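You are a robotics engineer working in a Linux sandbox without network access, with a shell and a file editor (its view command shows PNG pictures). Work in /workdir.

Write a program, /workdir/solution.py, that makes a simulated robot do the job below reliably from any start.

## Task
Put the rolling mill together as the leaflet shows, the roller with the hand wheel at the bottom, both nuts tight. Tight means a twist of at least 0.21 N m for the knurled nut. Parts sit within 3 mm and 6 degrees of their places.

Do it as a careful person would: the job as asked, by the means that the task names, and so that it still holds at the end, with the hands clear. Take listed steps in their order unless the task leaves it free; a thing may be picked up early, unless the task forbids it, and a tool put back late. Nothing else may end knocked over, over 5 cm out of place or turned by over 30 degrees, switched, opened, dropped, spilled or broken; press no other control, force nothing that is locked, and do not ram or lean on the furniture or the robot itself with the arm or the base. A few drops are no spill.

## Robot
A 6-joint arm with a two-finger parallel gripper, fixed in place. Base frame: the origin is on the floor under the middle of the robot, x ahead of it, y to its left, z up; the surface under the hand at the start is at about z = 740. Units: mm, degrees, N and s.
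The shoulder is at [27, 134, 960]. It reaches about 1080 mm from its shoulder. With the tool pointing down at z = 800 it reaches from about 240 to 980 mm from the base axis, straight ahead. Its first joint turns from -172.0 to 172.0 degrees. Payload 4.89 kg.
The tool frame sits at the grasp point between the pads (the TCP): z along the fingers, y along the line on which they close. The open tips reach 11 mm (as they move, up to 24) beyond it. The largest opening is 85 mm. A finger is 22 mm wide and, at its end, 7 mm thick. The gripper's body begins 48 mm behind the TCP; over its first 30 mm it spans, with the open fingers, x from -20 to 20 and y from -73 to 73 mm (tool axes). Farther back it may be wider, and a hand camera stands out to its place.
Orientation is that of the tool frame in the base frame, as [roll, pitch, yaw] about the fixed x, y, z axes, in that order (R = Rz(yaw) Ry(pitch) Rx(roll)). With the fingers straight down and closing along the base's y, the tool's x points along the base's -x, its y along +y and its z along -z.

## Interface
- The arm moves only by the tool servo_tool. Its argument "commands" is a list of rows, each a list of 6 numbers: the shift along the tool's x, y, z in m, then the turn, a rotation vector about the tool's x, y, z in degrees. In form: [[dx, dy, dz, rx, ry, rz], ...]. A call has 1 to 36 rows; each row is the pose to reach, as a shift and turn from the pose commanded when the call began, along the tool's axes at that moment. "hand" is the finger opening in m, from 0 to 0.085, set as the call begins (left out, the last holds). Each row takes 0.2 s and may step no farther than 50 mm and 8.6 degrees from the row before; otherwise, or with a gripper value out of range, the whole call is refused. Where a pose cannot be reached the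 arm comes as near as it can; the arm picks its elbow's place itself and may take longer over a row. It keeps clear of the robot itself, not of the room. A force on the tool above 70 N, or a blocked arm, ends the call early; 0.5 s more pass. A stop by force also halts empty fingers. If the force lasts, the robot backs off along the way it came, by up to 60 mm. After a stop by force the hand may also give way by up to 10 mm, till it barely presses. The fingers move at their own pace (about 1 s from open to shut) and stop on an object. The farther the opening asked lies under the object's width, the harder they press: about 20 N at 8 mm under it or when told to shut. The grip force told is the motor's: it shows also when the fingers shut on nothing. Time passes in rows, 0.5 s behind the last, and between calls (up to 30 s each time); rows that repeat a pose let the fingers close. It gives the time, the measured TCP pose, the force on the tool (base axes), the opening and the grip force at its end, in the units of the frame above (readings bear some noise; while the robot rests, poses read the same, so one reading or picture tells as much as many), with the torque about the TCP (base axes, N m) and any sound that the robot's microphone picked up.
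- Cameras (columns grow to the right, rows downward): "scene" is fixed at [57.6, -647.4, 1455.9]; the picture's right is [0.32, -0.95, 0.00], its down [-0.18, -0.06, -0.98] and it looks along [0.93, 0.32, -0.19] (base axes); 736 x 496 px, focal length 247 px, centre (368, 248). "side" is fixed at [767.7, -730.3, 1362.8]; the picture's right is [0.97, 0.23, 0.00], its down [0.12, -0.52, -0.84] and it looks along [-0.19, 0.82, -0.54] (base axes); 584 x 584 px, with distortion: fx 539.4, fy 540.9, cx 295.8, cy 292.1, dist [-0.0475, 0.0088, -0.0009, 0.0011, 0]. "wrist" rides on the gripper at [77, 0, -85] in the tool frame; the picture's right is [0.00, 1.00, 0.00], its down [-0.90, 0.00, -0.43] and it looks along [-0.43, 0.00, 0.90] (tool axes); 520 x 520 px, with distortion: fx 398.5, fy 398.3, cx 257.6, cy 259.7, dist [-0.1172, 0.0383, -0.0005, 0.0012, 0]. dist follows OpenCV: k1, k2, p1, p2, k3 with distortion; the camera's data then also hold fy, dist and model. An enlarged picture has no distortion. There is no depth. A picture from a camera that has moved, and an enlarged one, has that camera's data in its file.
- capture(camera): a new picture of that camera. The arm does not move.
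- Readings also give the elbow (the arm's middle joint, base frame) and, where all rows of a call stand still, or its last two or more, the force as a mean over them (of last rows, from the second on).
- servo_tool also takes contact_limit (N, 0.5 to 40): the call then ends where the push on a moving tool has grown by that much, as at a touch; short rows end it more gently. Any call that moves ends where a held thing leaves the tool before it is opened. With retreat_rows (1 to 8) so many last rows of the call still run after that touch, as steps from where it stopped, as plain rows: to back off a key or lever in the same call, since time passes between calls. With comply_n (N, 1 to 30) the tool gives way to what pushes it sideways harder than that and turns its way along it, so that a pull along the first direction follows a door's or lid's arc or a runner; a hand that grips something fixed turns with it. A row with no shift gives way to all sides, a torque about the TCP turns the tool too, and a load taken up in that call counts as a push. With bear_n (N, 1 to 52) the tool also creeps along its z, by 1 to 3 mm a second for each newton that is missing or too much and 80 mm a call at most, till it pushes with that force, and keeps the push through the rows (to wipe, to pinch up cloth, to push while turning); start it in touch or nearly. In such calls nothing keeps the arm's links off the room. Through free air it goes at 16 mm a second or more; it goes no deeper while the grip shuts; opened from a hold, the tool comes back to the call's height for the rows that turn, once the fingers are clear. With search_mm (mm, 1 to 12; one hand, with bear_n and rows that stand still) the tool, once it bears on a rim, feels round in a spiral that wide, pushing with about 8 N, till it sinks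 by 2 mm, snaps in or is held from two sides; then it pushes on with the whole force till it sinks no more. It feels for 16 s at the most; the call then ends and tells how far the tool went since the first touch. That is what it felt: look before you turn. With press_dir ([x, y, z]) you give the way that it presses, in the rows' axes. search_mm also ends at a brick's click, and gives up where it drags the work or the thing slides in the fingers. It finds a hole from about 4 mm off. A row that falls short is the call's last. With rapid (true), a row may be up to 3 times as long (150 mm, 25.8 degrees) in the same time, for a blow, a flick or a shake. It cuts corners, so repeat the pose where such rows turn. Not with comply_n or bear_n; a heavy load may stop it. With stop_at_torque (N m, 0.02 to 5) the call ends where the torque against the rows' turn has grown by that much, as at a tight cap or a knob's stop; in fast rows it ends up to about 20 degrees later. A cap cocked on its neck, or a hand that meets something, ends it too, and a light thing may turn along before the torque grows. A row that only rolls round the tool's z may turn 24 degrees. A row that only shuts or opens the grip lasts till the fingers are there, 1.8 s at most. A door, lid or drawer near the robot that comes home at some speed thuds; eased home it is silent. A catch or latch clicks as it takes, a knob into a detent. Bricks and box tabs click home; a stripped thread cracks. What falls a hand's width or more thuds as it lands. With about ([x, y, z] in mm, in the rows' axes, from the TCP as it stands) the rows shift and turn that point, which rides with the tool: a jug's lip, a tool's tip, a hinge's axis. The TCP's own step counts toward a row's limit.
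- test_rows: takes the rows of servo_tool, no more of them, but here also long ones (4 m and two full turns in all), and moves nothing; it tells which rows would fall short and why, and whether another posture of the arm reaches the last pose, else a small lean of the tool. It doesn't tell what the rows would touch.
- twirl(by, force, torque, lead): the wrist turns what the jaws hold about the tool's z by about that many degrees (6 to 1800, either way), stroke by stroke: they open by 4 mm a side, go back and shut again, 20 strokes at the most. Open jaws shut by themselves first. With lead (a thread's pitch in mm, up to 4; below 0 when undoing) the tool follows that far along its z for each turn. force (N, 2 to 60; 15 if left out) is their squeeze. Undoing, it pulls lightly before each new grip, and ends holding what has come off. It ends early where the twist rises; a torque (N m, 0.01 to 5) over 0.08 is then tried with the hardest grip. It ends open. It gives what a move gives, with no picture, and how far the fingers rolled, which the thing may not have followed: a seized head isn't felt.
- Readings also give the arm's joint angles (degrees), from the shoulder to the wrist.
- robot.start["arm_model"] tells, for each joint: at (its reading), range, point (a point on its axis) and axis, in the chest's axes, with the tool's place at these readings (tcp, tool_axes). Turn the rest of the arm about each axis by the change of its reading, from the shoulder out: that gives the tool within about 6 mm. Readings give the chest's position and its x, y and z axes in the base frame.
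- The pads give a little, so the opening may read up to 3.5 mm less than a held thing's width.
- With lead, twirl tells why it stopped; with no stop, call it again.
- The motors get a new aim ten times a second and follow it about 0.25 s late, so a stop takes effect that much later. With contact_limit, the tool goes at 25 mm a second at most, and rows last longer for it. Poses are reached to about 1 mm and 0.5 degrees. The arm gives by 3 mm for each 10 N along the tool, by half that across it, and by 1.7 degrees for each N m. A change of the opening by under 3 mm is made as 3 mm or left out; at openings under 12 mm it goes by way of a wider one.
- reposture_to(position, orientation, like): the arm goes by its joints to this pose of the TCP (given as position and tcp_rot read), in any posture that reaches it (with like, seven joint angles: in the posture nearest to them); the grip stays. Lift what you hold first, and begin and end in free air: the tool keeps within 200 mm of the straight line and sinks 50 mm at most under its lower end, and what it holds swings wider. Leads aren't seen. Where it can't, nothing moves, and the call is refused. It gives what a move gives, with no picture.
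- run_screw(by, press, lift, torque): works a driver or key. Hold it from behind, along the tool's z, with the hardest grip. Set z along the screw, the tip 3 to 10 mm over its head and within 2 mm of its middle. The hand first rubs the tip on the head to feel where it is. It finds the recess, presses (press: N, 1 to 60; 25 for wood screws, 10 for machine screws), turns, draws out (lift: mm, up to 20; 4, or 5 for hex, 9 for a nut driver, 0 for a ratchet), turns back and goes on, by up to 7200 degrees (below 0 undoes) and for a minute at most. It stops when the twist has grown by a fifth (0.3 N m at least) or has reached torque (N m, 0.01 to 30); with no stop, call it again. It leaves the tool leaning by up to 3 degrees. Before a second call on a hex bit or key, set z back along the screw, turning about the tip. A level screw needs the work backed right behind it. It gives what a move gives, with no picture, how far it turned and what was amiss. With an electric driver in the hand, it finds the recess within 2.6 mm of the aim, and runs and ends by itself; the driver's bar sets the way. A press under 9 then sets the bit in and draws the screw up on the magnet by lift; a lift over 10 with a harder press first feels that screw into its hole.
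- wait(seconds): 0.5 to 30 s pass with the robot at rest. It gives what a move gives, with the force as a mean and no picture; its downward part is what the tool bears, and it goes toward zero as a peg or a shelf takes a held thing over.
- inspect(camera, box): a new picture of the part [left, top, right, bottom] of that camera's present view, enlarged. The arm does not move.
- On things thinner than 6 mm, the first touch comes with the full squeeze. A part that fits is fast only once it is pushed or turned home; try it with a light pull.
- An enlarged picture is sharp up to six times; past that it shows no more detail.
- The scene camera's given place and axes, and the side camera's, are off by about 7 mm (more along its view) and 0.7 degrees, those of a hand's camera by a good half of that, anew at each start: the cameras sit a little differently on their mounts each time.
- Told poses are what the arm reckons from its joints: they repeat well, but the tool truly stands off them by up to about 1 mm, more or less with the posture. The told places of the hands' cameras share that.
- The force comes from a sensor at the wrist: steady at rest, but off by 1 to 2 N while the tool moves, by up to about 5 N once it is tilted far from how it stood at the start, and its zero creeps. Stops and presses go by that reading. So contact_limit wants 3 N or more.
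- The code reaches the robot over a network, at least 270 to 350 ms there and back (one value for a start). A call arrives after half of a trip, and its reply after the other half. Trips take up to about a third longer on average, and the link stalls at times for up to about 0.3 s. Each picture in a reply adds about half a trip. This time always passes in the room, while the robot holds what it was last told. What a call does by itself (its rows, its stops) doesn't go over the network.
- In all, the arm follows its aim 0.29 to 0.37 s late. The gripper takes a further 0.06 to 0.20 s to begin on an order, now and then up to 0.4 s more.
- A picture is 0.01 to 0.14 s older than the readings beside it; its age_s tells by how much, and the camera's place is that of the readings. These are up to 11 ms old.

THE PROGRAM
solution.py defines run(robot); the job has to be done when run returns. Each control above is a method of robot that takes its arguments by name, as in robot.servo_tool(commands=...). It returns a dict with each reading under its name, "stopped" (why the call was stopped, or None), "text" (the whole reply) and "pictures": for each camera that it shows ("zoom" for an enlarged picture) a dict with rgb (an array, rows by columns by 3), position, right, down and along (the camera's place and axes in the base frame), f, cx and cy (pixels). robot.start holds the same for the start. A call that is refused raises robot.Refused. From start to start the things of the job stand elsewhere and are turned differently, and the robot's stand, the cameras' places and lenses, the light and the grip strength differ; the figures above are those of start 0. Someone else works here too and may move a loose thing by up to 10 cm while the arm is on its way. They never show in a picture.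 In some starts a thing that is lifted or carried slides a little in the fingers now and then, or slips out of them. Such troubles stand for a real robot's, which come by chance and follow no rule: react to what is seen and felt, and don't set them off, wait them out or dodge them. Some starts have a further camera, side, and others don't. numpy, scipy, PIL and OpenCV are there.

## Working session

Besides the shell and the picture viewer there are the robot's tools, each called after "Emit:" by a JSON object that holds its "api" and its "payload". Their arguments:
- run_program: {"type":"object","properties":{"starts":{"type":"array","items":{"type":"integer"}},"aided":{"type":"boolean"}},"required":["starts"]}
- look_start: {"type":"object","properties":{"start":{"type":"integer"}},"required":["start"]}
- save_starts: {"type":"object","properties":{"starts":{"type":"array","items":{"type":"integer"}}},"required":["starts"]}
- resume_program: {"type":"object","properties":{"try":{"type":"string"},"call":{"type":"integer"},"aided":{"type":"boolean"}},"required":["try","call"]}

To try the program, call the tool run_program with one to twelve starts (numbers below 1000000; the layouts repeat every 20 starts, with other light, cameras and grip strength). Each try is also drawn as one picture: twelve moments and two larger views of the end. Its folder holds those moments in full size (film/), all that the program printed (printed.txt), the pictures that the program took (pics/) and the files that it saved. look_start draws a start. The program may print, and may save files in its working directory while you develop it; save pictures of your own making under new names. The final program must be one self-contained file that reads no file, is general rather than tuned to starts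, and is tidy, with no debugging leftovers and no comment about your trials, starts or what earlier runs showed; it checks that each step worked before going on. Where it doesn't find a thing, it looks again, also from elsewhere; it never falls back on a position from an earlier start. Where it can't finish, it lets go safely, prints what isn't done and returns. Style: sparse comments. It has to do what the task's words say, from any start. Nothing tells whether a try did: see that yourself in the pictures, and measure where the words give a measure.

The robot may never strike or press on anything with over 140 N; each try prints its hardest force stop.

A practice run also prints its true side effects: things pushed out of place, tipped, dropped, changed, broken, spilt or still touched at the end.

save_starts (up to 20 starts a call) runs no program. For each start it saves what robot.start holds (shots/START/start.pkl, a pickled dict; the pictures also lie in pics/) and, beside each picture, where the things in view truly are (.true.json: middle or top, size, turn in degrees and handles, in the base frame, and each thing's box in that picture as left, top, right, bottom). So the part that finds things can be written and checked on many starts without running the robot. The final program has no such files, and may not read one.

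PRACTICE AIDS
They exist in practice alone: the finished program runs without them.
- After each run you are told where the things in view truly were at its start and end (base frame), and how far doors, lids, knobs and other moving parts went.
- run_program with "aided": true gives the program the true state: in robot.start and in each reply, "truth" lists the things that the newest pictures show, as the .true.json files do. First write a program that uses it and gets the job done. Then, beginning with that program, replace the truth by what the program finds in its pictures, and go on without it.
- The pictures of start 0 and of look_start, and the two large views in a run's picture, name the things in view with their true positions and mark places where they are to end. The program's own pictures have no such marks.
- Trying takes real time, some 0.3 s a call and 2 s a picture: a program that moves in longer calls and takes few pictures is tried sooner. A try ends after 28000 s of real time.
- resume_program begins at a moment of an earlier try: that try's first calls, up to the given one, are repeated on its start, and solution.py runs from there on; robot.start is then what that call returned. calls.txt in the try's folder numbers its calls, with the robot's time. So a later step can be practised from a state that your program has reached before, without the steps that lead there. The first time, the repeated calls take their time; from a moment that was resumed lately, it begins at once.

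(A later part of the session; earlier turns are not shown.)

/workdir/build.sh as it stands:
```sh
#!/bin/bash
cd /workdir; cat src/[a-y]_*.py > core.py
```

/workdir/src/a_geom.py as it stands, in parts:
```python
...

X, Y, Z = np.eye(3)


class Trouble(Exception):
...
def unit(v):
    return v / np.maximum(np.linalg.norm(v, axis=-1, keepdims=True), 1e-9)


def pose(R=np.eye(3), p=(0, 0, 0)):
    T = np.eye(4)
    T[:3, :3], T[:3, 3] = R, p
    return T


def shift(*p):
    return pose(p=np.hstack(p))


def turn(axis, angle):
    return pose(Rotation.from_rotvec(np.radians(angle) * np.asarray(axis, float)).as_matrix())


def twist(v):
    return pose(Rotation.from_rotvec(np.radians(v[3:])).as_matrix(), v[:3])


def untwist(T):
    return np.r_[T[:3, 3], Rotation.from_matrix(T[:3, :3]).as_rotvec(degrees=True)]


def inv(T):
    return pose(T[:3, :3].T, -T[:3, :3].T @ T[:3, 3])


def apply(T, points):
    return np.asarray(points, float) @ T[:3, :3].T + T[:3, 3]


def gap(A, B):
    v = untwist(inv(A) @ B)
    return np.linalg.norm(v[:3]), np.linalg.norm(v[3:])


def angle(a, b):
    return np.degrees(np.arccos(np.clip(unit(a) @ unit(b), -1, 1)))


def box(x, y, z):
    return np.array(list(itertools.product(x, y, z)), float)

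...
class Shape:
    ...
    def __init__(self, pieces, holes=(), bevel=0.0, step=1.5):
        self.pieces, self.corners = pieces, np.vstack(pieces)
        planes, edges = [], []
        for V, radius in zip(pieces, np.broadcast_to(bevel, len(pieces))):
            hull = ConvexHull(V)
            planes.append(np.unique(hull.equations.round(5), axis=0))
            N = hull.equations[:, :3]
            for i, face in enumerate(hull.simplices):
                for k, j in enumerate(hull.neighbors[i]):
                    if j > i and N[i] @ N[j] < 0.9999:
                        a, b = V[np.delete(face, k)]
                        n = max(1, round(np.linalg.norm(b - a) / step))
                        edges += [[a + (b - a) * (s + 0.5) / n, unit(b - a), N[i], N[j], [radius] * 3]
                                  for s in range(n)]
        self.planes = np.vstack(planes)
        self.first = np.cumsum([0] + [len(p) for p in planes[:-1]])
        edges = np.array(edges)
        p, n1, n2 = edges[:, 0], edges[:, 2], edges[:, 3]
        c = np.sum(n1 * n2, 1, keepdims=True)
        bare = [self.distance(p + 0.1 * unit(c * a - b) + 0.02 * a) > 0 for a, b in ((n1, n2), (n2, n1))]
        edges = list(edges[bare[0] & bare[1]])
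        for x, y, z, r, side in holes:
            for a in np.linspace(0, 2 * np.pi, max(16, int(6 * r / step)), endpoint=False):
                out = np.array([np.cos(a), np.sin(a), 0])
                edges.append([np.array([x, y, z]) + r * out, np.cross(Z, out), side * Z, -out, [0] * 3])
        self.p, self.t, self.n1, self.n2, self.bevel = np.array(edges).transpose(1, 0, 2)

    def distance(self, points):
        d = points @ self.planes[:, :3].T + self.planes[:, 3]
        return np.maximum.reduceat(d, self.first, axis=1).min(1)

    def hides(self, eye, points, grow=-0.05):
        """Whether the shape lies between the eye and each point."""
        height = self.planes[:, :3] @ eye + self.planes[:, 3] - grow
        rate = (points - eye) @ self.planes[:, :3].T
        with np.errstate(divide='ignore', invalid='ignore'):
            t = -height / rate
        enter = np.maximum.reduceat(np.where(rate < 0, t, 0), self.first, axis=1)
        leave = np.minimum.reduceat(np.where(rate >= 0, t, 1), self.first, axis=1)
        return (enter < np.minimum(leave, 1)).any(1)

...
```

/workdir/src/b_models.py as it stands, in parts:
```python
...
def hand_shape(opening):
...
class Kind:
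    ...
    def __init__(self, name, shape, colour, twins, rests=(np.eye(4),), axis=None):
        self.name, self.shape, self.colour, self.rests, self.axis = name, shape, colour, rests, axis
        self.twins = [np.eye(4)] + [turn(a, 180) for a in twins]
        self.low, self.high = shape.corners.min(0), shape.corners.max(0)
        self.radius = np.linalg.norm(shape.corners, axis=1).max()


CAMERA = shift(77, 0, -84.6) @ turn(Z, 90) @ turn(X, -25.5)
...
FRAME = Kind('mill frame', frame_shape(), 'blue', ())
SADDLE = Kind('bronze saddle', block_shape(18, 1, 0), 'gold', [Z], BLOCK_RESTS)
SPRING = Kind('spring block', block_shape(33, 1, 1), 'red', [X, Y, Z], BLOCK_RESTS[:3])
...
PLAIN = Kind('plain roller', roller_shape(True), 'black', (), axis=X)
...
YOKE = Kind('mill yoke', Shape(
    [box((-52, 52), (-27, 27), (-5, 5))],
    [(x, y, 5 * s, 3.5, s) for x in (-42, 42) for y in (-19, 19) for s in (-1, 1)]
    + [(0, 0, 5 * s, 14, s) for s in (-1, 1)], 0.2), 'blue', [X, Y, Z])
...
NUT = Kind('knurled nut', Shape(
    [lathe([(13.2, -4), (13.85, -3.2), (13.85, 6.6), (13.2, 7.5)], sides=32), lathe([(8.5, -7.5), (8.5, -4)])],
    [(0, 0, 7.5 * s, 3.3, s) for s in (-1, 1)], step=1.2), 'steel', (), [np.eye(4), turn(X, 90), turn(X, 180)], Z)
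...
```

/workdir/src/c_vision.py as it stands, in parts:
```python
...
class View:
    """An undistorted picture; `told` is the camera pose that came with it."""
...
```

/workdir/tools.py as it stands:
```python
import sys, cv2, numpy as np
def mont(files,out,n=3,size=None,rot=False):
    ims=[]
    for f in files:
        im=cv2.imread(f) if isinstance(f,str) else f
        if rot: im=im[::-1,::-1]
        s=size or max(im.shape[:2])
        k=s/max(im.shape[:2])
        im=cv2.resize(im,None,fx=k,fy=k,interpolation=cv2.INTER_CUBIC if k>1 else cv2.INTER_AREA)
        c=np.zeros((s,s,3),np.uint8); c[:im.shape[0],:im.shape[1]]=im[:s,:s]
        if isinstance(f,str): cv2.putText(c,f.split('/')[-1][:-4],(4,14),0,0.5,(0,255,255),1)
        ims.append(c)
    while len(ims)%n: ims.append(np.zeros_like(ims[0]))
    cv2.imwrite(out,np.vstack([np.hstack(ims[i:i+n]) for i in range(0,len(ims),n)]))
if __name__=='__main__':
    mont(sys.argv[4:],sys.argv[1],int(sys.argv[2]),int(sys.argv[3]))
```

```bash
cd /workdir && python3 tools.py tmp/m.png 5 380 runs/004_start1/z_{sad,spr,prs,sprL,nut}_top.png runs/004_start1/z_{sad,spr,prs,sprL,nut}_a.png runs/004_start1/z_{feed,yoke,pat,plain}_a.png runs/003_start1/z_frame_diag.png runs/003_start1/z_leaf{0,1,2,3,4}.png; sed -n 120,330p tmp/truth.txt | grep -v -e roller -e "job board"
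```

```text
===== 8 [429.6, 428.5, 1089.3] [-180.0, 0.0, -180.0] [35.5, 8.2, 0.0, 89.0, 97.2, 90.0, 35.5] [-0.2, 0.2, 960.0] [1.0, 0.0, 0.0] {'scene': ((496, 736), 340.6), 'wrist': ((520, 520), 398.5), 'side': ((584, 584), 567.3)}
   bronze saddle [535.0, 81.0, 758.0] [21.0, 32.0, 18.0] 117.0 0 [749.0, 767.0] 
   bronze saddle [994.0, -76.0, 755.0] [21.0, 32.0, 18.0] -65.0 24 [740.0, 769.0] 
   spring block [663.0, -175.0, 765.0] [21.0, 32.0, 33.0] -8.0 0 [749.0, 782.0] 
   spring block [870.0, 61.0, 756.0] [21.0, 32.0, 33.0] 27.0 0 [740.0, 773.0] 
   pressure block [858.0, -149.0, 759.0] [21.0, 32.0, 20.0] 7.0 0 [749.0, 769.0] 
   pressure block [764.0, 142.0, 759.0] [21.0, 32.0, 20.0] 87.0 0 [749.0, 769.0] 
   mill yoke [461.0, 136.0, 764.0] [104.0, 54.0, 10.0] -45.0 0 [759.0, 769.0] 
   feed table [793.0, -168.0, 763.0] [60.0, 36.0, 8.0] -45.0 0 [759.0, 767.0] 
   knurled nut [667.0, -90.0, 756.0] [28.0, 28.0, 15.0] 156.0 0 [749.0, 764.0] 
   knurled nut [736.0, -132.0, 756.0] [28.0, 28.0, 15.0] -67.0 0 [749.0, 764.0] 
===== 9 [417.8, -208.9, 1070.1] [-179.9, -0.1, 180.0] [-49.1, -12.9, 0.0, 112.0, 99.1, 90.2, -49.0] [-0.0, 0.0, 960.2] [1.0, 0.0, 0.0] {'scene': ((496, 736), 382.2), 'wrist': ((520, 520), 398.5), 'side': ((584, 584), 610.1)}
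   bronze saddle [611.0, -88.0, 758.0] [21.0, 32.0, 18.0] -69.0 0 [749.0, 767.0] 
   bronze saddle [868.0, -99.0, 758.0] [21.0, 32.0, 18.0] -102.0 0 [749.0, 767.0] 
   spring block [798.0, -332.0, 765.0] [21.0, 32.0, 33.0] 133.0 0 [749.0, 782.0] 
   spring block [707.0, 113.0, 765.0] [21.0, 32.0, 33.0] -83.0 0 [749.0, 782.0] 
   pressure block [762.0, -295.0, 759.0] [21.0, 32.0, 20.0] -14.0 0 [749.0, 769.0] 
   pressure block [961.0, -185.0, 755.0] [21.0, 32.0, 20.0] 78.0 22 [740.0, 770.0] 
   mill yoke [461.0, 65.0, 764.0] [104.0, 54.0, 10.0] -45.0 0 [759.0, 769.0] 
   feed table [793.0, -239.0, 763.0] [60.0, 36.0, 8.0] -45.0 0 [759.0, 767.0] 
   knurled nut [721.0, -169.0, 756.0] [28.0, 28.0, 15.0] 136.0 0 [749.0, 764.0] 
   knurled nut [661.0, -260.0, 752.0] [28.0, 28.0, 15.0] 165.0 41 [733.0, 770.0] 
   mill frame [670.0, 5.0, 808.0] [150.0, 112.0, 119.0] -45.0 0 [749.0, 868.0] 
===== 10 [384.7, 453.8, 1062.4] [180.0, 0.0, -180.0] [40.5, 7.7, 0.0, 93.5, 101.2, 90.0, 40.5] [-0.0, 0.0, 959.9] [1.0, 0.0, 0.0] {'scene': ((496, 736), 291.8), 'wrist': ((520, 520), 398.5), 'side': ((584, 584), 578.0)}
   bronze saddle [565.0, 95.0, 758.0] [21.0, 32.0, 18.0] -8.0 0 [749.0, 767.0] 
   bronze saddle [871.0, 141.0, 749.0] [21.0, 32.0, 18.0] -140.0 0 [740.0, 758.0] 
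   spring block [687.0, -16.0, 765.0] [21.0, 32.0, 33.0] -136.0 0 [749.0, 782.0] 
   spring block [800.0, 201.0, 761.0] [21.0, 32.0, 33.0] -15.0 18 [740.0, 783.0] 
   pressure block [713.0, -165.0, 755.0] [21.0, 32.0, 20.0] -40.0 22 [740.0, 770.0] 
   pressure block [757.0, 264.0, 750.0] [21.0, 32.0, 20.0] -100.0 90 [740.0, 761.0] 
   mill yoke [496.0, 171.0, 764.0] [104.0, 54.0, 10.0] -45.0 0 [759.0, 769.0] 
   feed table [829.0, -133.0, 763.0] [60.0, 36.0, 8.0] -45.0 0 [759.0, 767.0] 
   knurled nut [646.0, -101.0, 753.0] [28.0, 28.0, 15.0] -37.0 53 [735.0, 771.0] 
   knurled nut [758.0, -37.0, 756.0] [28.0, 28.0, 15.0] -80.0 0 [749.0, 764.0] 
===== 11 [347.5, 285.1, 1074.0] [180.0, 0.2, -179.8] [25.5, -14.5, 0.0, 112.7, 98.3, 90.1, 25.3] [0.1, -0.1, 960.0] [1.0, 0.0, 0.0] {'scene': ((496, 736), 343.6), 'wrist': ((520, 520), 398.5), 'side': ((584, 584), 582.1)}
   bronze saddle [681.0, -59.0, 758.0] [21.0, 32.0, 18.0] 139.0 0 [749.0, 767.0] 
   bronze saddle [1030.0, -191.0, 753.0] [21.0, 32.0, 18.0] 152.0 32 [740.0, 766.0] 
   spring block [743.0, -265.0, 761.0] [21.0, 32.0, 33.0] 123.0 22 [740.0, 782.0] 
   spring block [935.0, 20.0, 750.0] [21.0, 32.0, 33.0] 128.0 90 [740.0, 761.0] 
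   pressure block [729.0, -217.0, 759.0] [21.0, 32.0, 20.0] 99.0 0 [749.0, 769.0] 
   pressure block [827.0, 111.0, 750.0] [21.0, 32.0, 20.0] 69.0 0 [740.0, 760.0] 
   mill yoke [532.0, 65.0, 764.0] [104.0, 54.0, 10.0] -45.0 0 [759.0, 769.0] 
   feed table [864.0, -239.0, 763.0] [60.0, 36.0, 8.0] -45.0 0 [759.0, 767.0] 
   knurled nut [784.0, -151.0, 756.0] [28.0, 28.0, 15.0] -150.0 0 [749.0, 764.0] 
   knurled nut [781.0, -307.0, 753.0] [28.0, 28.0, 15.0] 23.0 51 [735.0, 771.0] 
===== 12 [444.2, -268.4, 1090.7] [180.0, 0.0, -180.0] [-51.6, -5.4, 0.0, 102.7, 97.4, 90.0, -51.6] [-0.0, 0.1, 959.9] [1.0, 0.0, 0.0] {'scene': ((496, 736), 322.9), 'wrist': ((520, 520), 398.5), 'side': ((584, 584), 547.2)}
   bronze saddle [703.0, -170.0, 758.0] [21.0, 32.0, 18.0] -57.0 0 [749.0, 767.0] 
   bronze saddle [1060.0, -45.0, 749.0] [21.0, 32.0, 18.0] 142.0 0 [740.0, 758.0] 
   spring block [890.0, -301.0, 765.0] [21.0, 32.0, 33.0] 13.0 0 [749.0, 782.0] 
   spring block [926.0, -37.0, 765.0] [21.0, 32.0, 33.0] 96.0 0 [749.0, 782.0] 
   pressure block [725.0, -110.0, 759.0] [21.0, 32.0, 20.0] 21.0 0 [749.0, 769.0] 
   pressure block [884.0, 55.0, 750.0] [21.0, 32.0, 20.0] -106.0 0 [740.0, 760.0] 
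   mill yoke [532.0, 65.0, 764.0] [104.0, 54.0, 10.0] -45.0 0 [759.0, 769.0] 
   feed table [864.0, -239.0, 763.0] [60.0, 36.0, 8.0] -45.0 0 [759.0, 767.0] 
   knurled nut [729.0, -257.0, 752.0] [28.0, 28.0, 15.0] 171.0 41 [733.0, 770.0] 
   knurled nut [817.0, -312.0, 756.0] [28.0, 28.0, 15.0] 73.0 0 [749.0, 764.0] 
===== 13 [443.9, 304.1, 1062.9] [-180.0, 0.0, 180.0] [22.5, -1.7, 0.0, 103.5, 101.8, 89.9, 22.5] [-0.1, 0.1, 960.1] [1.0, 0.0, 0.0] {'scene': ((496, 736), 284.9), 'wrist': ((520, 520), 398.5), 'side': ((584, 584), 739.1)}
   bronze saddle [563.0, -23.0, 758.0] [21.0, 32.0, 18.0] 149.0 0 [749.0, 767.0] 
   bronze saddle [749.0, 122.0, 749.0] [21.0, 32.0, 18.0] 132.0 0 [740.0, 758.0] 
   spring block [518.0, -4.0, 765.0] [21.0, 32.0, 33.0] 17.0 0 [749.0, 782.0] 
   spring block [853.0, 15.0, 756.0] [21.0, 32.0, 33.0] 24.0 0 [740.0, 773.0] 
   pressure block [683.0, -165.0, 759.0] [21.0, 32.0, 20.0] 168.0 0 [749.0, 769.0] 
   pressure block [1010.0, -77.0, 750.0] [21.0, 32.0, 20.0] 136.0 0 [740.0, 760.0] 
   mill yoke [426.0, 100.0, 764.0] [104.0, 54.0, 10.0] -45.0 0 [759.0, 769.0] 
   feed table [758.0, -204.0, 763.0] [60.0, 36.0, 8.0] -45.0 0 [759.0, 767.0] 
   knurled nut [547.0, -78.0, 756.0] [28.0, 28.0, 15.0] -40.0 0 [749.0, 764.0] 
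   knurled nut [623.0, -189.0, 756.0] [28.0, 28.0, 15.0] -163.0 0 [749.0, 764.0] 
   mill frame [634.0, 40.0, 808.0] [150.0, 112.0, 119.0] -45.0 0 [749.0, 868.0] 
===== 14 [352.3, 311.2, 1017.2] [-179.9, 0.0, -180.0] [28.5, -9.1, 0.0, 117.0, 107.8, 90.0, 28.5] [0.1, -0.1, 959.9] [1.0, 0.0, 0.0] {'scene': ((496, 736), 324.6), 'wrist': ((520, 520), 398.5), 'side': ((584, 584), 582.4)}
   bronze saddle [694.0, -164.0, 758.0] [21.0, 32.0, 18.0] 157.0 0 [749.0, 767.0] 
   bronze saddle [921.0, 6.0, 753.0] [21.0, 32.0, 18.0] -122.0 30 [740.0, 766.0] 
   spring block [776.0, -140.0, 765.0] [21.0, 32.0, 33.0] 157.0 0 [749.0, 782.0] 
   spring block [836.0, -34.0, 765.0] [21.0, 32.0, 33.0] -151.0 0 [749.0, 782.0] 
   pressure block [909.0, -171.0, 759.0] [21.0, 32.0, 20.0] -176.0 0 [749.0, 769.0] 
   pressure block [1021.0, -85.0, 750.0] [21.0, 32.0, 20.0] -93.0 90 [740.0, 761.0] 
   mill yoke [496.0, 100.0, 764.0] [104.0, 54.0, 10.0] -45.0 0 [759.0, 769.0] 
   feed table [829.0, -204.0, 763.0] [60.0, 36.0, 8.0] -45.0 0 [759.0, 767.0] 
   knurled nut [621.0, -124.0, 756.0] [28.0, 28.0, 15.0] 64.0 0 [749.0, 764.0] 
   knurled nut [727.0, -206.0, 756.0] [28.0, 28.0, 15.0] 26.0 0 [749.0, 764.0] 
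===== 15 [565.1, 58.1, 1077.2] [180.0, 0.0, 180.0] [-8.7, 0.5, 0.0, 99.1, 99.7, 89.9, -8.7] [-0.0, 0.1, 960.1] [1.0, 0.0, 0.0] {'scene': ((496, 736), 282.8), 'wrist': ((520, 520), 398.5), 'side': ((584, 584), 591.3)}
   bronze saddle [632.0, -129.0, 758.0] [21.0, 32.0, 18.0] -32.0 0 [749.0, 767.0] 
   bronze saddle [851.0, 27.0, 758.0] [21.0, 32.0, 18.0] -98.0 0 [749.0, 767.0] 
   spring block [581.0, 37.0, 765.0] [21.0, 32.0, 33.0] 8.0 0 [749.0, 782.0] 
   spring block [928.0, 7.0, 756.0] [21.0, 32.0, 33.0] -57.0 0 [740.0, 773.0] 
   pressure block [822.0, -272.0, 759.0] [21.0, 32.0, 20.0] -102.0 0 [749.0, 769.0] 
   pressure block [902.0, -71.0, 759.0] [21.0, 32.0, 20.0] -157.0 0 [749.0, 769.0] 
   mill yoke [496.0, 100.0, 764.0] [104.0, 54.0, 10.0] -45.0 0 [759.0, 769.0] 
   feed table [829.0, -204.0, 763.0] [60.0, 36.0, 8.0] -45.0 0 [759.0, 767.0] 
   knurled nut [664.0, -190.0, 753.0] [28.0, 28.0, 15.0] -11.0 51 [733.0, 773.0] 
   knurled nut [699.0, -231.0, 751.0] [28.0, 28.0, 15.0] 126.0 35 [734.0, 767.0] 
   mill frame [705.0, 40.0, 808.0] [150.0, 112.0, 119.0] -45.0 0 [749.0, 868.0] 
   rolling mill leaflet [895.0, 226.0, 873.0] [420.0, 193.0, 265.0] -44.0 0 [740.0, 1005.0] 
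===== 16 [506.6, 108.7, 1070.2] [-179.9, -0.1, 179.9] [-3.2, -6.2, 0.0, 106.5, 100.2, 90.1, -3.2] [-0.0, -0.3, 959.9] [1.0, 0.0, 0.0] {'scene': ((496, 736), 349.4), 'wrist': ((520, 520), 398.5), 'side': ((584, 584), 643.2)}
   bronze saddle [614.0, -1.0, 758.0] [21.0, 32.0, 18.0] 68.0 0 [749.0, 767.0] 
   bronze saddle [910.0, -21.0, 755.0] [21.0, 32.0, 18.0] 80.0 21 [740.0, 771.0] 
   spring block [765.0, -201.0, 750.0] [21.0, 32.0, 33.0] 15.0 90 [740.0, 761.0] 
   spring block [852.0, -68.0, 761.0] [21.0, 32.0, 33.0] 46.0 22 [740.0, 782.0] 
   pressure block [786.0, -81.0, 759.0] [21.0, 32.0, 20.0] -4.0 0 [749.0, 769.0] 
   pressure block [815.0, 139.0, 750.0] [21.0, 32.0, 20.0] -111.0 0 [740.0, 760.0] 
   mill yoke [390.0, 206.0, 764.0] [104.0, 54.0, 10.0] -45.0 0 [759.0, 769.0] 
   feed table [723.0, -98.0, 763.0] [60.0, 36.0, 8.0] -45.0 0 [759.0, 767.0] 
   knurled nut [533.0, 30.0, 756.0] [28.0, 28.0, 15.0] -141.0 0 [749.0, 764.0] 
   knurled nut [646.0, 37.0, 756.0] [28.0, 28.0, 15.0] 56.0 0 [749.0, 764.0] 
   mill frame [599.0, 146.0, 808.0] [150.0, 112.0, 119.0] -45.0 0 [749.0, 868.0] 
   rolling mill leaflet [712.0, 398.0, 873.0] [420.0, 193.0, 265.0] -50.0 0 [740.0, 1005.0] 
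===== 17 [436.8, -227.5, 1013.5] [180.0, 0.0, 180.0] [-48.8, -7.0, 0.0, 115.8, 108.8, 90.0, -48.8] [-0.0, 0.2, 960.0] [1.0, 0.0, 0.0] {'scene': ((496, 736), 297.3), 'wrist': ((520, 520), 398.5), 'side': ((584, 584), 589.8)}
   bronze saddle [624.0, -95.0, 758.0] [21.0, 32.0, 18.0] 55.0 0 [749.0, 767.0] 
   bronze saddle [916.0, -121.0, 758.0] [21.0, 32.0, 18.0] -171.0 0 [749.0, 767.0] 
   spring block [803.0, -244.0, 765.0] [21.0, 32.0, 33.0] 24.0 0 [749.0, 782.0] 
   spring block [981.0, -86.0, 765.0] [21.0, 32.0, 33.0] 112.0 0 [749.0, 782.0] 
   pressure block [716.0, -178.0, 759.0] [21.0, 32.0, 20.0] 74.0 0 [749.0, 769.0] 
   pressure block [977.0, -149.0, 759.0] [21.0, 32.0, 20.0] 149.0 0 [749.0, 769.0] 
   mill yoke [496.0, 100.0, 764.0] [104.0, 54.0, 10.0] -45.0 0 [759.0, 769.0] 
   feed table [829.0, -204.0, 763.0] [60.0, 36.0, 8.0] -45.0 0 [759.0, 767.0] 
   knurled nut [733.0, -108.0, 756.0] [28.0, 28.0, 15.0] -45.0 0 [749.0, 764.0] 
   knurled nut [811.0, -120.0, 756.0] [28.0, 28.0, 15.0] 24.0 0 [749.0, 764.0] 
===== 18 [474.3, -329.6, 1076.2] [180.0, 0.0, 180.0] [-53.1, 3.5, 0.0, 96.2, 99.7, 90.0, -53.1] [-0.1, 0.1, 960.0] [1.0, 0.0, 0.0] {'scene': ((496, 736), 326.7), 'wrist': ((520, 520), 398.5), 'side': ((584, 584), 563.1)}
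   bronze saddle [582.0, -185.0, 755.0] [21.0, 32.0, 18.0] 90.0 19 [740.0, 769.0] 
   bronze saddle [915.0, -65.0, 755.0] [21.0, 32.0, 18.0] 82.0 22 [740.0, 770.0] 
   spring block [818.0, -334.0, 765.0] [21.0, 32.0, 33.0] -169.0 0 [749.0, 782.0] 
   spring block [918.0, -160.0, 765.0] [21.0, 32.0, 33.0] 64.0 0 [749.0, 782.0] 
   pressure block [907.0, -280.0, 759.0] [21.0, 32.0, 20.0] 140.0 0 [749.0, 769.0] 
   pressure block [992.0, -138.0, 755.0] [21.0, 32.0, 20.0] -71.0 22 [740.0, 770.0] 
   mill yoke [496.0, 30.0, 764.0] [104.0, 54.0, 10.0] -45.0 0 [759.0, 769.0] 
   feed table [829.0, -274.0, 763.0] [60.0, 36.0, 8.0] -45.0 0 [759.0, 767.0] 
   knurled nut [682.0, -250.0, 756.0] [28.0, 28.0, 15.0] -179.0 0 [749.0, 764.0] 
   knurled nut [725.0, -282.0, 756.0] [28.0, 28.0, 15.0] -69.0 0 [749.0, 764.0] 
===== 19 [430.0, -162.3, 1010.4] [-179.9, 0.1, -180.0] [-43.1, -12.5, 0.0, 120.8, 108.4, 90.0, -43.1] [-0.1, 0.0, 960.0] [1.0, 0.0, 0.0] {'scene': ((496, 736), 311.4), 'wrist': ((520, 520), 398.5), 'side': ((584, 584), 597.3)}
   bronze saddle [475.0, 140.0, 758.0] [21.0, 32.0, 18.0] -43.0 0 [749.0, 767.0] 
   bronze saddle [735.0, 153.0, 758.0] [21.0, 32.0, 18.0] 139.0 0 [749.0, 767.0] 
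   spring block [790.0, -103.0, 765.0] [21.0, 32.0, 33.0] 34.0 0 [749.0, 782.0] 
   spring block [761.0, 100.0, 765.0] [21.0, 32.0, 33.0] 127.0 0 [749.0, 782.0] 
   pressure block [509.0, 21.0, 759.0] [21.0, 32.0, 20.0] -33.0 0 [749.0, 769.0] 
   pressure block [945.0, 118.0, 750.0] [21.0, 32.0, 20.0] -63.0 0 [740.0, 760.0] 
   mill yoke [390.0, 206.0, 764.0] [104.0, 54.0, 10.0] -45.0 0 [759.0, 769.0] 
   feed table [723.0, -98.0, 763.0] [60.0, 36.0, 8.0] -45.0 0 [759.0, 767.0] 
   knurled nut [580.0, -69.0, 756.0] [28.0, 28.0, 15.0] -50.0 0 [749.0, 764.0] 
   knurled nut [665.0, -165.0, 756.0] [28.0, 28.0, 15.0] 3.0 0 [749.0, 764.0] 
   mill frame [599.0, 146.0, 808.0] [150.0, 112.0, 119.0] -45.0 0 [749.0, 868.0] 
```

View /workdir/tmp/m.png

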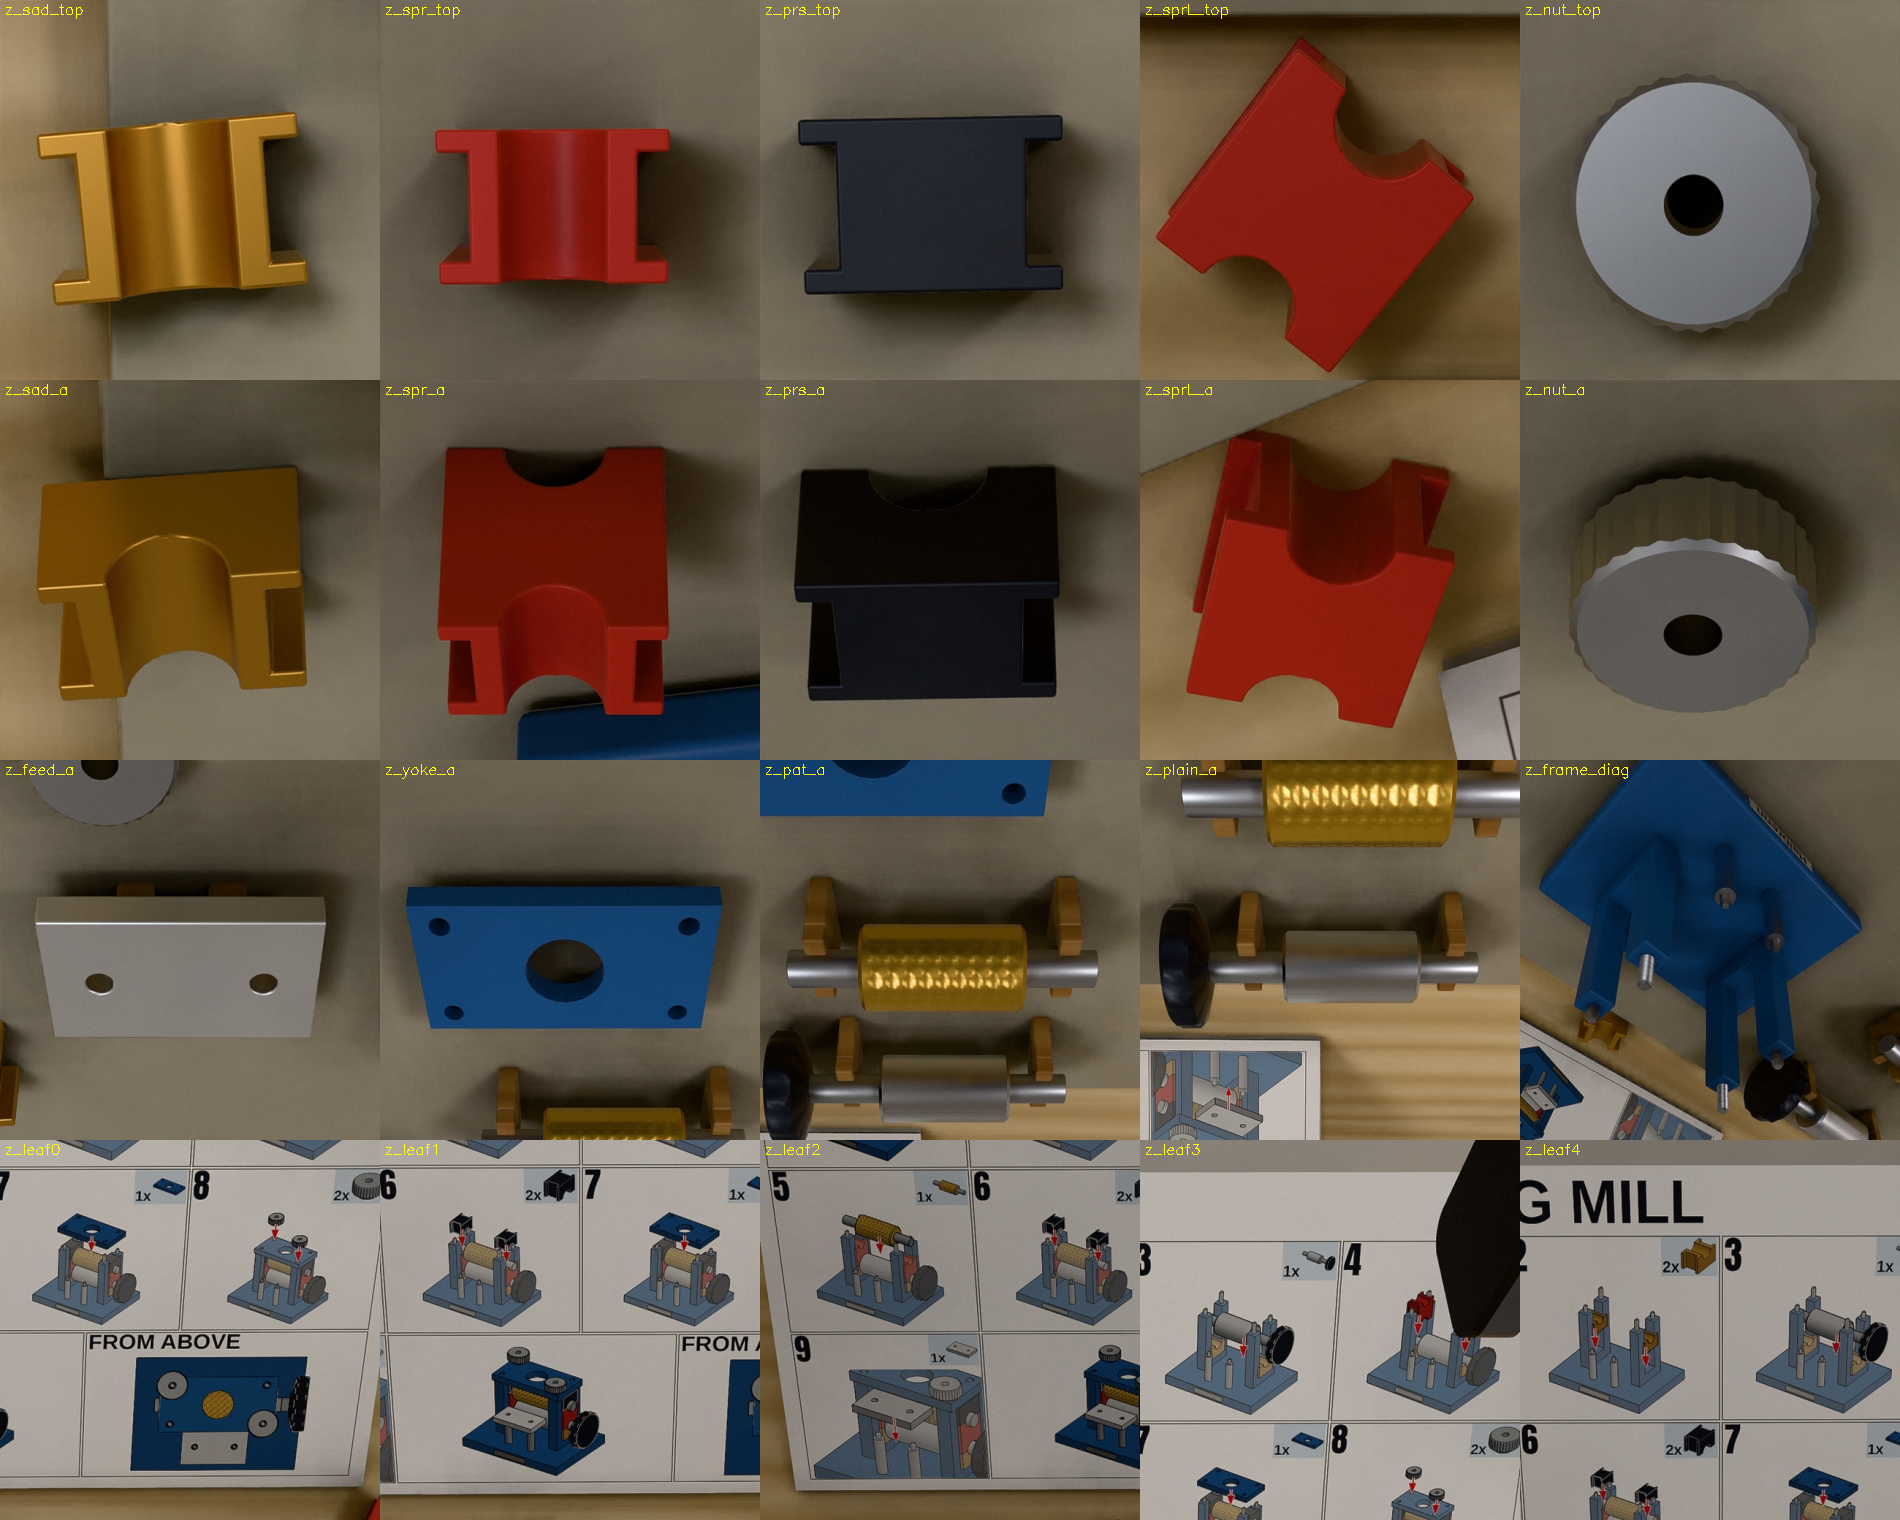

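```bash
cd /workdir && python3 - <<'E'
import re
s=open('src/a_geom.py').read()
s=s.replace('''def pose(R=np.eye(3), p=(0, 0, 0)):
    T = np.eye(4)
''','''def pose(R=EYE[:3, :3], p=(0, 0, 0)):
    T = EYE.copy()
''').replace('X, Y, Z = np.eye(3)\n','X, Y, Z = np.eye(3)\nEYE = np.eye(4)\n')
s=s.replace('return pose(Rotation.from_rotvec(np.radians(angle) * np.asarray(axis, float)).as_matrix())','return pose(cv2.Rodrigues(np.radians(angle) * np.asarray(axis, float))[0])')
s=s.replace('return pose(Rotation.from_rotvec(np.radians(v[3:])).as_matrix(), v[:3])','return pose(cv2.Rodrigues(np.radians(v[3:]))[0], v[:3])')
s=s.replace('''def gap(A, B):
    v = untwist(inv(A) @ B)
    return np.linalg.norm(v[:3]), np.linalg.norm(v[3:])
''','''def gap(A, B):
    cosine = (np.sum(A[:3, :3] * B[:3, :3]) - 1) / 2
    return np.linalg.norm(A[:3, 3] - B[:3, 3]), np.degrees(np.arccos(np.clip(cosine, -1, 1)))


def line(A, B, mm, degrees=8):
    """Poses on the straight way from A to B, B included."""
    n = max(1, int(np.ceil(np.max(np.divide(gap(A, B), (mm, degrees))))))
    v = untwist(inv(A) @ B)
    return [A @ twist(v * k / n) for k in range(1, n + 1)]
''')
s=s.replace('''        self.p, self.t, self.n1, self.n2, self.bevel = np.array(edges).transpose(1, 0, 2)
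''','''        self.p, self.t, self.n1, self.n2, self.bevel = np.array(edges).transpose(1, 0, 2)
        points = np.vstack([self.corners, self.p])
        self.skin = points[np.unique(np.round(points / 3), axis=0, return_index=True)[1]]
        self.low, self.high = self.corners.min(0), self.corners.max(0)
        self.radius = np.linalg.norm(self.corners, axis=1).max()
''')
s=s.replace('''    def hides(self''','''    def reach(self, points, limit):
        """The least distance of the points, or the limit if that is less."""
        near = points[np.all((points > self.low - limit) & (points < self.high + limit), axis=1)]
        return min(limit, self.distance(near).min()) if len(near) else limit

    def hides(self''')
open('src/a_geom.py','w').write(s)
s=open('src/b_models.py').read()
s=s.replace('np.eye(4)','EYE').replace('''        self.low, self.high = shape.corners.min(0), shape.corners.max(0)
        self.radius = np.linalg.norm(shape.corners, axis=1).max()
''','')
open('src/b_models.py','w').write(s)
s=open('src/c_vision.py').read()
s=s.replace('np.eye(4)','EYE')
open('src/c_vision.py','w').write(s)
E
cat > src/e_arm.py <<'E'


# ---------------------------------------------------------------- the arm

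SHOULDER, OFFSET, UPPER, FORE, WRIST, HAND = np.array([60, 0, 960]), 134, 425, 392, 100, 242
JOINT_RANGE = np.array([[-165, -80, 14, 30, 22, -170], [165, 105, 152, 250, 158, 170]])
FLANGE = pose(np.array([-X, Z, Y]).T, HAND * Y)


def forward(q):
    """The tool's pose at these joint angles, and points along the forearm and wrist."""
    elbow = shift(SHOULDER) @ turn(Z, q[0]) @ turn(Y, q[1]) @ shift(UPPER * Z) @ turn(Y, q[2])
    wrist = elbow @ shift(0, OFFSET, FORE) @ turn(Y, -q[3])
    head = wrist @ shift(WRIST * X) @ turn(X, -q[4])
    links = np.vstack([apply(elbow, np.linspace(0, FORE, 8)[:, None] * Z),
                       apply(wrist, [[0, -65, 0], [0, 0, 0], [50, 0, 0]]), apply(head, [[0, -15, 0], [0, 55, 0]])])
    return head @ turn(Y, q[5]) @ FLANGE, links


def joints(T):
    """The joint angles that reach a tool pose with the elbow up, or None."""
    w = T[:3, 3] - HAND * T[:3, 2] - SHOULDER
    if np.hypot(*w[:2]) < OFFSET + 120:
        return None
    pan = np.arctan2(w[1], w[0]) - np.arcsin(OFFSET / np.hypot(*w[:2]))
    A = turn(Z, -np.degrees(pan))[:3, :3]
    R, w = A @ T[:3, :3], A @ w
    lean = np.arctan2(-R[0, 2], -R[2, 2])
    u = np.array([np.cos(lean), 0, -np.sin(lean)])
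    x, _, z = w - WRIST * u
    bend = np.arccos(np.clip((x * x + z * z - UPPER ** 2 - FORE ** 2) / (2 * UPPER * FORE), -1, 1))
    lift = np.arctan2(x, z) - np.arctan2(FORE * np.sin(bend), UPPER + FORE * np.cos(bend))
    q = np.degrees([pan, lift, bend, lift + bend - lean, np.arccos(np.clip(R[1, 2], -1, 1)),
                    np.arctan2(u @ R[:, 1], -u @ R[:, 0])])
    return q if np.all((q > JOINT_RANGE[0]) & (q < JOINT_RANGE[1])) else None


def effort(a, b):
    """Roughly how many degrees the tool has to turn or travel between two sets of joint angles."""
    d = a - b
    return np.linalg.norm([2 * d[0], 1.5 * d[1], d[2], d[1] + d[2] - d[3], d[4], d[5] - d[0]])


class Arm:
    """Moves the tool through poses and takes pictures with the hand camera."""

    def __init__(self, robot):
        self.robot, self.lens, self.mount = robot, robot.start['pictures']['wrist'], EYE
        self.T = self.read(robot.start)
        self.asked = self.opening

    def read(self, reply):
        self.reply, self.opening = reply, reply['opening']
        self.q = np.delete(reply['joint angles'], 2)
        return pose(Rotation.from_euler('xyz', reply['tcp_rot'], degrees=True).as_matrix(), reply['position'])

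    def move(self, path, opening=None, stride=45, rest=1, **options):
        """Goes straight from pose to pose; returns whether it got to the end."""
        rows = [T for A, B in zip([self.T] + path, path) for T in line(A, B, stride)] + path[-1:] * rest
        if opening is not None:
            options['hand'], self.asked = opening / 1000, opening
        while rows:
            n = len(list(itertools.takewhile(lambda T: gap(self.T, T)[1] < 160, rows[:36])))
            commands = [list(untwist(inv(self.T) @ T) * [0.001, 0.001, 0.001, 1, 1, 1]) for T in rows[:n]]
            reached = self.read(self.robot.servo_tool(commands=commands, **options))
            self.T, rows = rows[n - 1], rows[n:]
            if self.reply['stopped'] or max(gap(reached, self.T)) > (12 if rows else 5):
                self.T = reached
                return False
        return True

    def set_opening(self, opening):
        self.move([self.T], opening, rest=0)

    def look(self, target=None, radius=0):
        """A picture of a ball round the target, or of the whole view."""
        lens = self.lens
        size = np.array(lens['rgb'].shape[1::-1])
        corner, side = np.zeros(2), size.min()
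        if target is not None:
            q = apply(inv(self.T @ CAMERA @ self.mount), target)
            xy = q[:2] / q[2]
            k1, k2 = lens.get('dist', (0, 0))[:2]
            middle = xy * (1 + k1 * (xy @ xy) + k2 * (xy @ xy) ** 2) * lens['f'] + [lens['cx'], lens['cy']]
            side = np.clip(2 * radius * lens['f'] / q[2], side / 7, side)
            corner = np.clip(middle - side / 2, 0, size - side)
        picture = self.robot.inspect(camera='wrist', box=[int(v) for v in (*corner, *(corner + side))])
        view = View(picture['pictures']['zoom'], self.mount, self.opening)
        self.T = view.told @ inv(CAMERA)
        return view
E
cat > src/f_room.py <<'E'


# ---------------------------------------------------------------- finding room for the hand

class Thing:
    def __init__(self, kind, T):
        self.kind, self.T, self.placed = kind, T, False

    @property
    def at(self):
        return self.T[:3, 3]


class Room:
    """What stands on the table, and the ways round it."""

    def __init__(self):
        self.table, self.things = 740.0, []

    def clearance(self, shape, T, limit, ignore=()):
        """How near a shape comes to the table and the things on it, up to the limit."""
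        least = min(limit, (shape.corners @ T[2, :3]).min() + T[2, 3] - self.table)
        things = [t for t in self.things if t not in ignore]
        for thing, d in zip(things, shape.distance(apply(inv(T), np.reshape([t.at for t in things], (-1, 3))))):
            other = thing.kind.shape
            if d - other.radius < least and least > 0:
                M = inv(T) @ thing.T
                least = other.reach(apply(inv(M), shape.skin), shape.reach(apply(M, other.skin), least))
        return least

    def arm_fits(self, q):
        if q is None:
            return False
        links = forward(q)[1]
        return links[:, 2].min() > self.table + 75 and all(
            t.kind.shape.reach(apply(inv(t.T), links), 70) >= 70 for t in self.things if t.kind.shape.radius > 100)

    def room_for(self, T, opening, limit, load=None, ignore=()):
        """The clearance of the hand, and of a load given as (shape, pose in the hand)."""
        least = self.clearance(hand_shape(2 * round(opening / 2)), T, limit, ignore)
        return self.clearance(load[0], T @ load[1], least, ignore) if load and least > 0 else least

    def route(self, start, q, goal, opening, load=None):
        """A free way to the goal by the joints, drawing up and back at either end where that is needed."""
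        margin = self.room_for(goal, opening, self.room_for(start, opening, 25, load), load) - 1

        def drawn_back(T, height):
            outward = unit((T[:3, 3] - SHOULDER) * [1, 1, 0])
            return shift(height * (Z - 0.5 * outward * (np.hypot(*T[:2, 3]) > 700))) @ T

        for rise, fall in sorted(itertools.product((0, 40, 90, 160, 260), repeat=2), key=sum):
            stops = [q, joints(drawn_back(start, rise)) if rise else q, joints(drawn_back(goal, fall)), joints(goal)]
            if any(s is None for s in stops):
                continue
            fine = [a + (b - a) * s for a, b in zip(stops, stops[1:])
                    for s in np.linspace(0, 1, 1 + int(np.ceil(effort(a, b) / 1.5)))[1:]]
            path = [forward(s)[0] for s in fine]
            order = sorted(range(len(path) - 2), key=lambda k: k * 5 % 8)
            if all(self.room_for(path[k], opening, margin, load) >= margin and self.arm_fits(fine[k])
                   for k in order if k % 2):
                return thin_out(start, path[:-1] + [goal])
        return None

    def viewpoint(self, q, target, distance, elevations, azimuths=range(0, 360, 20), opening=85):
        """The handiest tool pose that shows the target, clear of the fingers and of other things."""
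        choices = []
        for (rank, elevation), azimuth, roll in itertools.product(enumerate(elevations), azimuths, (0, 180)):
            sight = turn(Z, azimuth + 90) @ turn(X, 90 + elevation) @ turn(Z, roll)
            T = shift(target) @ sight @ shift(-distance * Z) @ turn(X, -9) @ inv(CAMERA)
            there = joints(T)
            if there is not None:
                choices.append((effort(q, there) + 60 * rank + angle(T[:3, 2], -Z), T, there))
        for _, T, there in sorted(choices, key=lambda c: c[0]):
            eye = (T @ CAMERA)[:3, 3]
            hidden = any(t.kind.shape.hides(apply(inv(t.T), eye), apply(inv(t.T), [target]), 8)[0]
                         for t in self.things if t.kind.shape.distance(apply(inv(t.T), [target]))[0] > 15)
            if not hidden and self.arm_fits(there) and self.room_for(T, opening, 25) >= 25:
                return T
        return None


def thin_out(start, path):
    """Keeps as few of the poses as one row's step allows."""
    kept = [start]
    for T, following in zip(path, path[1:]):
        if np.any(np.greater(gap(kept[-1], following), (44, 7.9))):
            kept.append(T)
    return kept[1:] + path[-1:]
E
./build.sh; export OMP_NUM_THREADS=1 OPENBLAS_NUM_THREADS=1; python3 - <<'E'
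from dev import *
for s in range(0,20,3):
    st=pickle.load(open(f'shots/{s}/start.pkl','rb'))
    T=pose(Rotation.from_euler('xyz',st['tcp_rot'],degrees=True).as_matrix(),st['position'])
    q=np.delete(st['joint angles'],2)
    print(joints(T)-q, gap(forward(q)[0],T), forward(q)[1][0]-st['elbow'])
for k in (FRAME,SADDLE,SPRING,PLAIN,YOKE,NUT): print(k.name,len(k.shape.p),len(k.shape.skin),len(k.shape.planes),k.shape.radius)
t=time.time(); h=hand_shape(40); print(time.time()-t,len(h.skin),len(h.planes),h.radius)
room=Room(); room.things=[Thing(FRAME,shift(606,154,749)@turn(Z,-45))]
t=time.time(); V=room.viewpoint(q,np.array([606,154,810.]),260,[55]); print(time.time()-t,untwist(V),joints(V))
t=time.time(); p=room.route(T,q,V,85); print(time.time()-t,len(p),[np.round(gap(a,b),1).tolist() for a,b in zip([T]+p,p)])
print((V@CAMERA)[:3,3])
E
cat runs/003_start1/calls.txt | head -12;  python3 -c "
import json;print(json.load(open('shots/3/pics/000_side.true.json')))" | cut -c1-2500
```

```text
[ 0.02 -0.03  0.05  0.02  0.02  0.02] (np.float64(0.33944214743619777), np.float64(0.024200624409450294)) [ 1.86 -6.51 -0.24]
[-0.03 -0.    0.07  0.02  0.01 -0.03] (np.float64(0.7147790534617412), np.float64(0.05540503420974836)) [-6.21 -3.37  0.22]
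[ 0.06  0.02 -0.01  0.02  0.02  0.06] (np.float64(0.39486421667784055), np.float64(0.02472029226575807)) [-1.94 -6.65 -0.01]
[ 0.04  0.01  0.02  0.04 -0.06 -0.06] (np.float64(0.5437951081437121), np.float64(0.11657685544459946)) [-5.22 -4.18  0.27]
[ 0.05  0.05  0.05 -0.01  0.    0.05] (np.float64(0.90496100907493), np.float64(0.10000000001477814)) [-6.04 -3.76  0.01]
[-0.02  0.04  0.02 -0.04  0.1  -0.02] (np.float64(0.8426471274720845), np.float64(0.14142134726121763)) [-1.33 -6.76  0.08]
[-0.07 -0.02  0.02 -0.    0.   -0.07] (np.float64(0.5906526131964508), np.float64(1.7075472925031877e-06)) [-5.42 -4.65  0.31]
mill frame 2568 1316 234 128.43580414449997
bronze saddle 378 130 96 21.098815132608753
spring block 528 204 96 25.22716789495008
plain roller 3376 1388 190 84.21217251680424
mill yoke 688 340 6 58.80476171195663
knurled nut 728 192 124 15.3421804187019
0.018739700317382812 868 116 155.24174696260025
0.025279760360717773 [568.26 122.33 967.18 -55.53 152.58   9.04] [ -7.89   0.9  121.52 135.07  76.38 -46.38]
0.012039422988891602 12 [[43.2, 3.7], [42.7, 3.7], [42.9, 3.8], [42.9, 3.8], [43.0, 3.8], [43.1, 3.8], [43.1, 3.9], [43.1, 3.9], [43.1, 3.9], [43.1, 3.9], [43.1, 3.9], [21.5, 2.0]]
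[ 491.76   58.14 1022.98]
1 2.4 s servo_tool
2 2.8 s capture
3 3.3 s inspect
4 3.8 s inspect
5 4.3 s inspect
6 4.8 s inspect
7 5.3 s inspect
8 5.8 s inspect
9 8.1 s servo_tool
10 8.4 s capture
11 8.9 s inspect
12 9.5 s inspect
{'time_s': 0.0, 'things': [{'name': 'bronze saddle', 'centre': [773.0, -204.0, 758.0], 'size': [21.0, 32.0, 18.0], 'yaw': 139.0, 'tilt': 0, 'foot_top_z': [749.0, 767.0], 'box': [383, 448, 409, 473]}, {'name': 'bronze saddle', 'centre': [746.0, 64.0, 758.0], 'size': [21.0, 32.0, 18.0], 'yaw': 95.0, 'tilt': 0, 'foot_top_z': [749.0, 767.0], 'box': [393, 329, 412, 346]}, {'name': 'spring block', 'centre': [740.0, -57.0, 765.0], 'size': [21.0, 32.0, 33.0], 'yaw': 57.0, 'tilt': 0, 'foot_top_z': [749.0, 782.0], 'box': [378, 369, 401, 398]}, {'name': 'spring block', 'centre': [755.0, 163.0, 761.0], 'size': [21.0, 32.0, 33.0], 'yaw': 116.0, 'tilt': 22, 'foot_top_z': [740.0, 782.0], 'box': [401, 290, 426, 312]}, {'name': 'pressure block', 'centre': [537.0, 25.0, 759.0], 'size': [21.0, 32.0, 20.0], 'yaw': -125.0, 'tilt': 0, 'foot_top_z': [749.0, 769.0], 'box': [275, 322, 295, 344]}, {'name': 'pressure block', 'centre': [834.0, -20.0, 759.0], 'size': [21.0, 32.0, 20.0], 'yaw': 92.0, 'tilt': 0, 'foot_top_z': [749.0, 769.0], 'box': [436, 370, 457, 389]}, {'name': 'plain roller', 'centre': [540.0, 297.0, 780.0], 'size': [56.0, 56.0, 137.0], 'yaw': -136.0, 'tilt': 90, 'foot_top_z': [752.0, 808.0], 'box': [298, 217, 348, 263]}, {'name': 'pattern roller', 'centre': [472.0, 245.0, 780.0], 'size': [31.0, 31.0, 114.0], 'yaw': -135.0, 'tilt': 90, 'foot_top_z': [764.0, 796.0], 'box': [264, 229, 298, 264]}, {'name': 'mill yoke', 'centre': [426.0, 171.0, 764.0], 'size': [104.0, 54.0, 10.0], 'yaw': -45.0, 'tilt': 0, 'foot_top_z': [759.0, 769.0], 'box': [225, 251, 273, 293]},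 {'name': 'feed table', 'centre': [758.0, -133.0, 763.0], 'size': [60.0, 36.0, 8.0], 'yaw': -45.0, 'tilt': 0, 'foot_top_z': [759.0, 767.0], 'box': [373, 403, 413, 440]}, {'name': 'knurled nut', 'centre': [598.0, -37.0, 756.0], 'size': [28.0, 28.0, 15.0], 'yaw': -173.0, 'tilt': 0, 'foot_top_z': [749.0, 764.0], 'box': [302, 356, 318, 372]}, {'name': 'knurled nut', 'centre': [702.0, -186.0, 756.0], 'size': [28.0, 28.0, 15.0], 'yaw': 127.0, 'tilt': 0, 'foot_top_z': [749.0, 764.0], 'box': [344, 434, 362, 452]}]}
```

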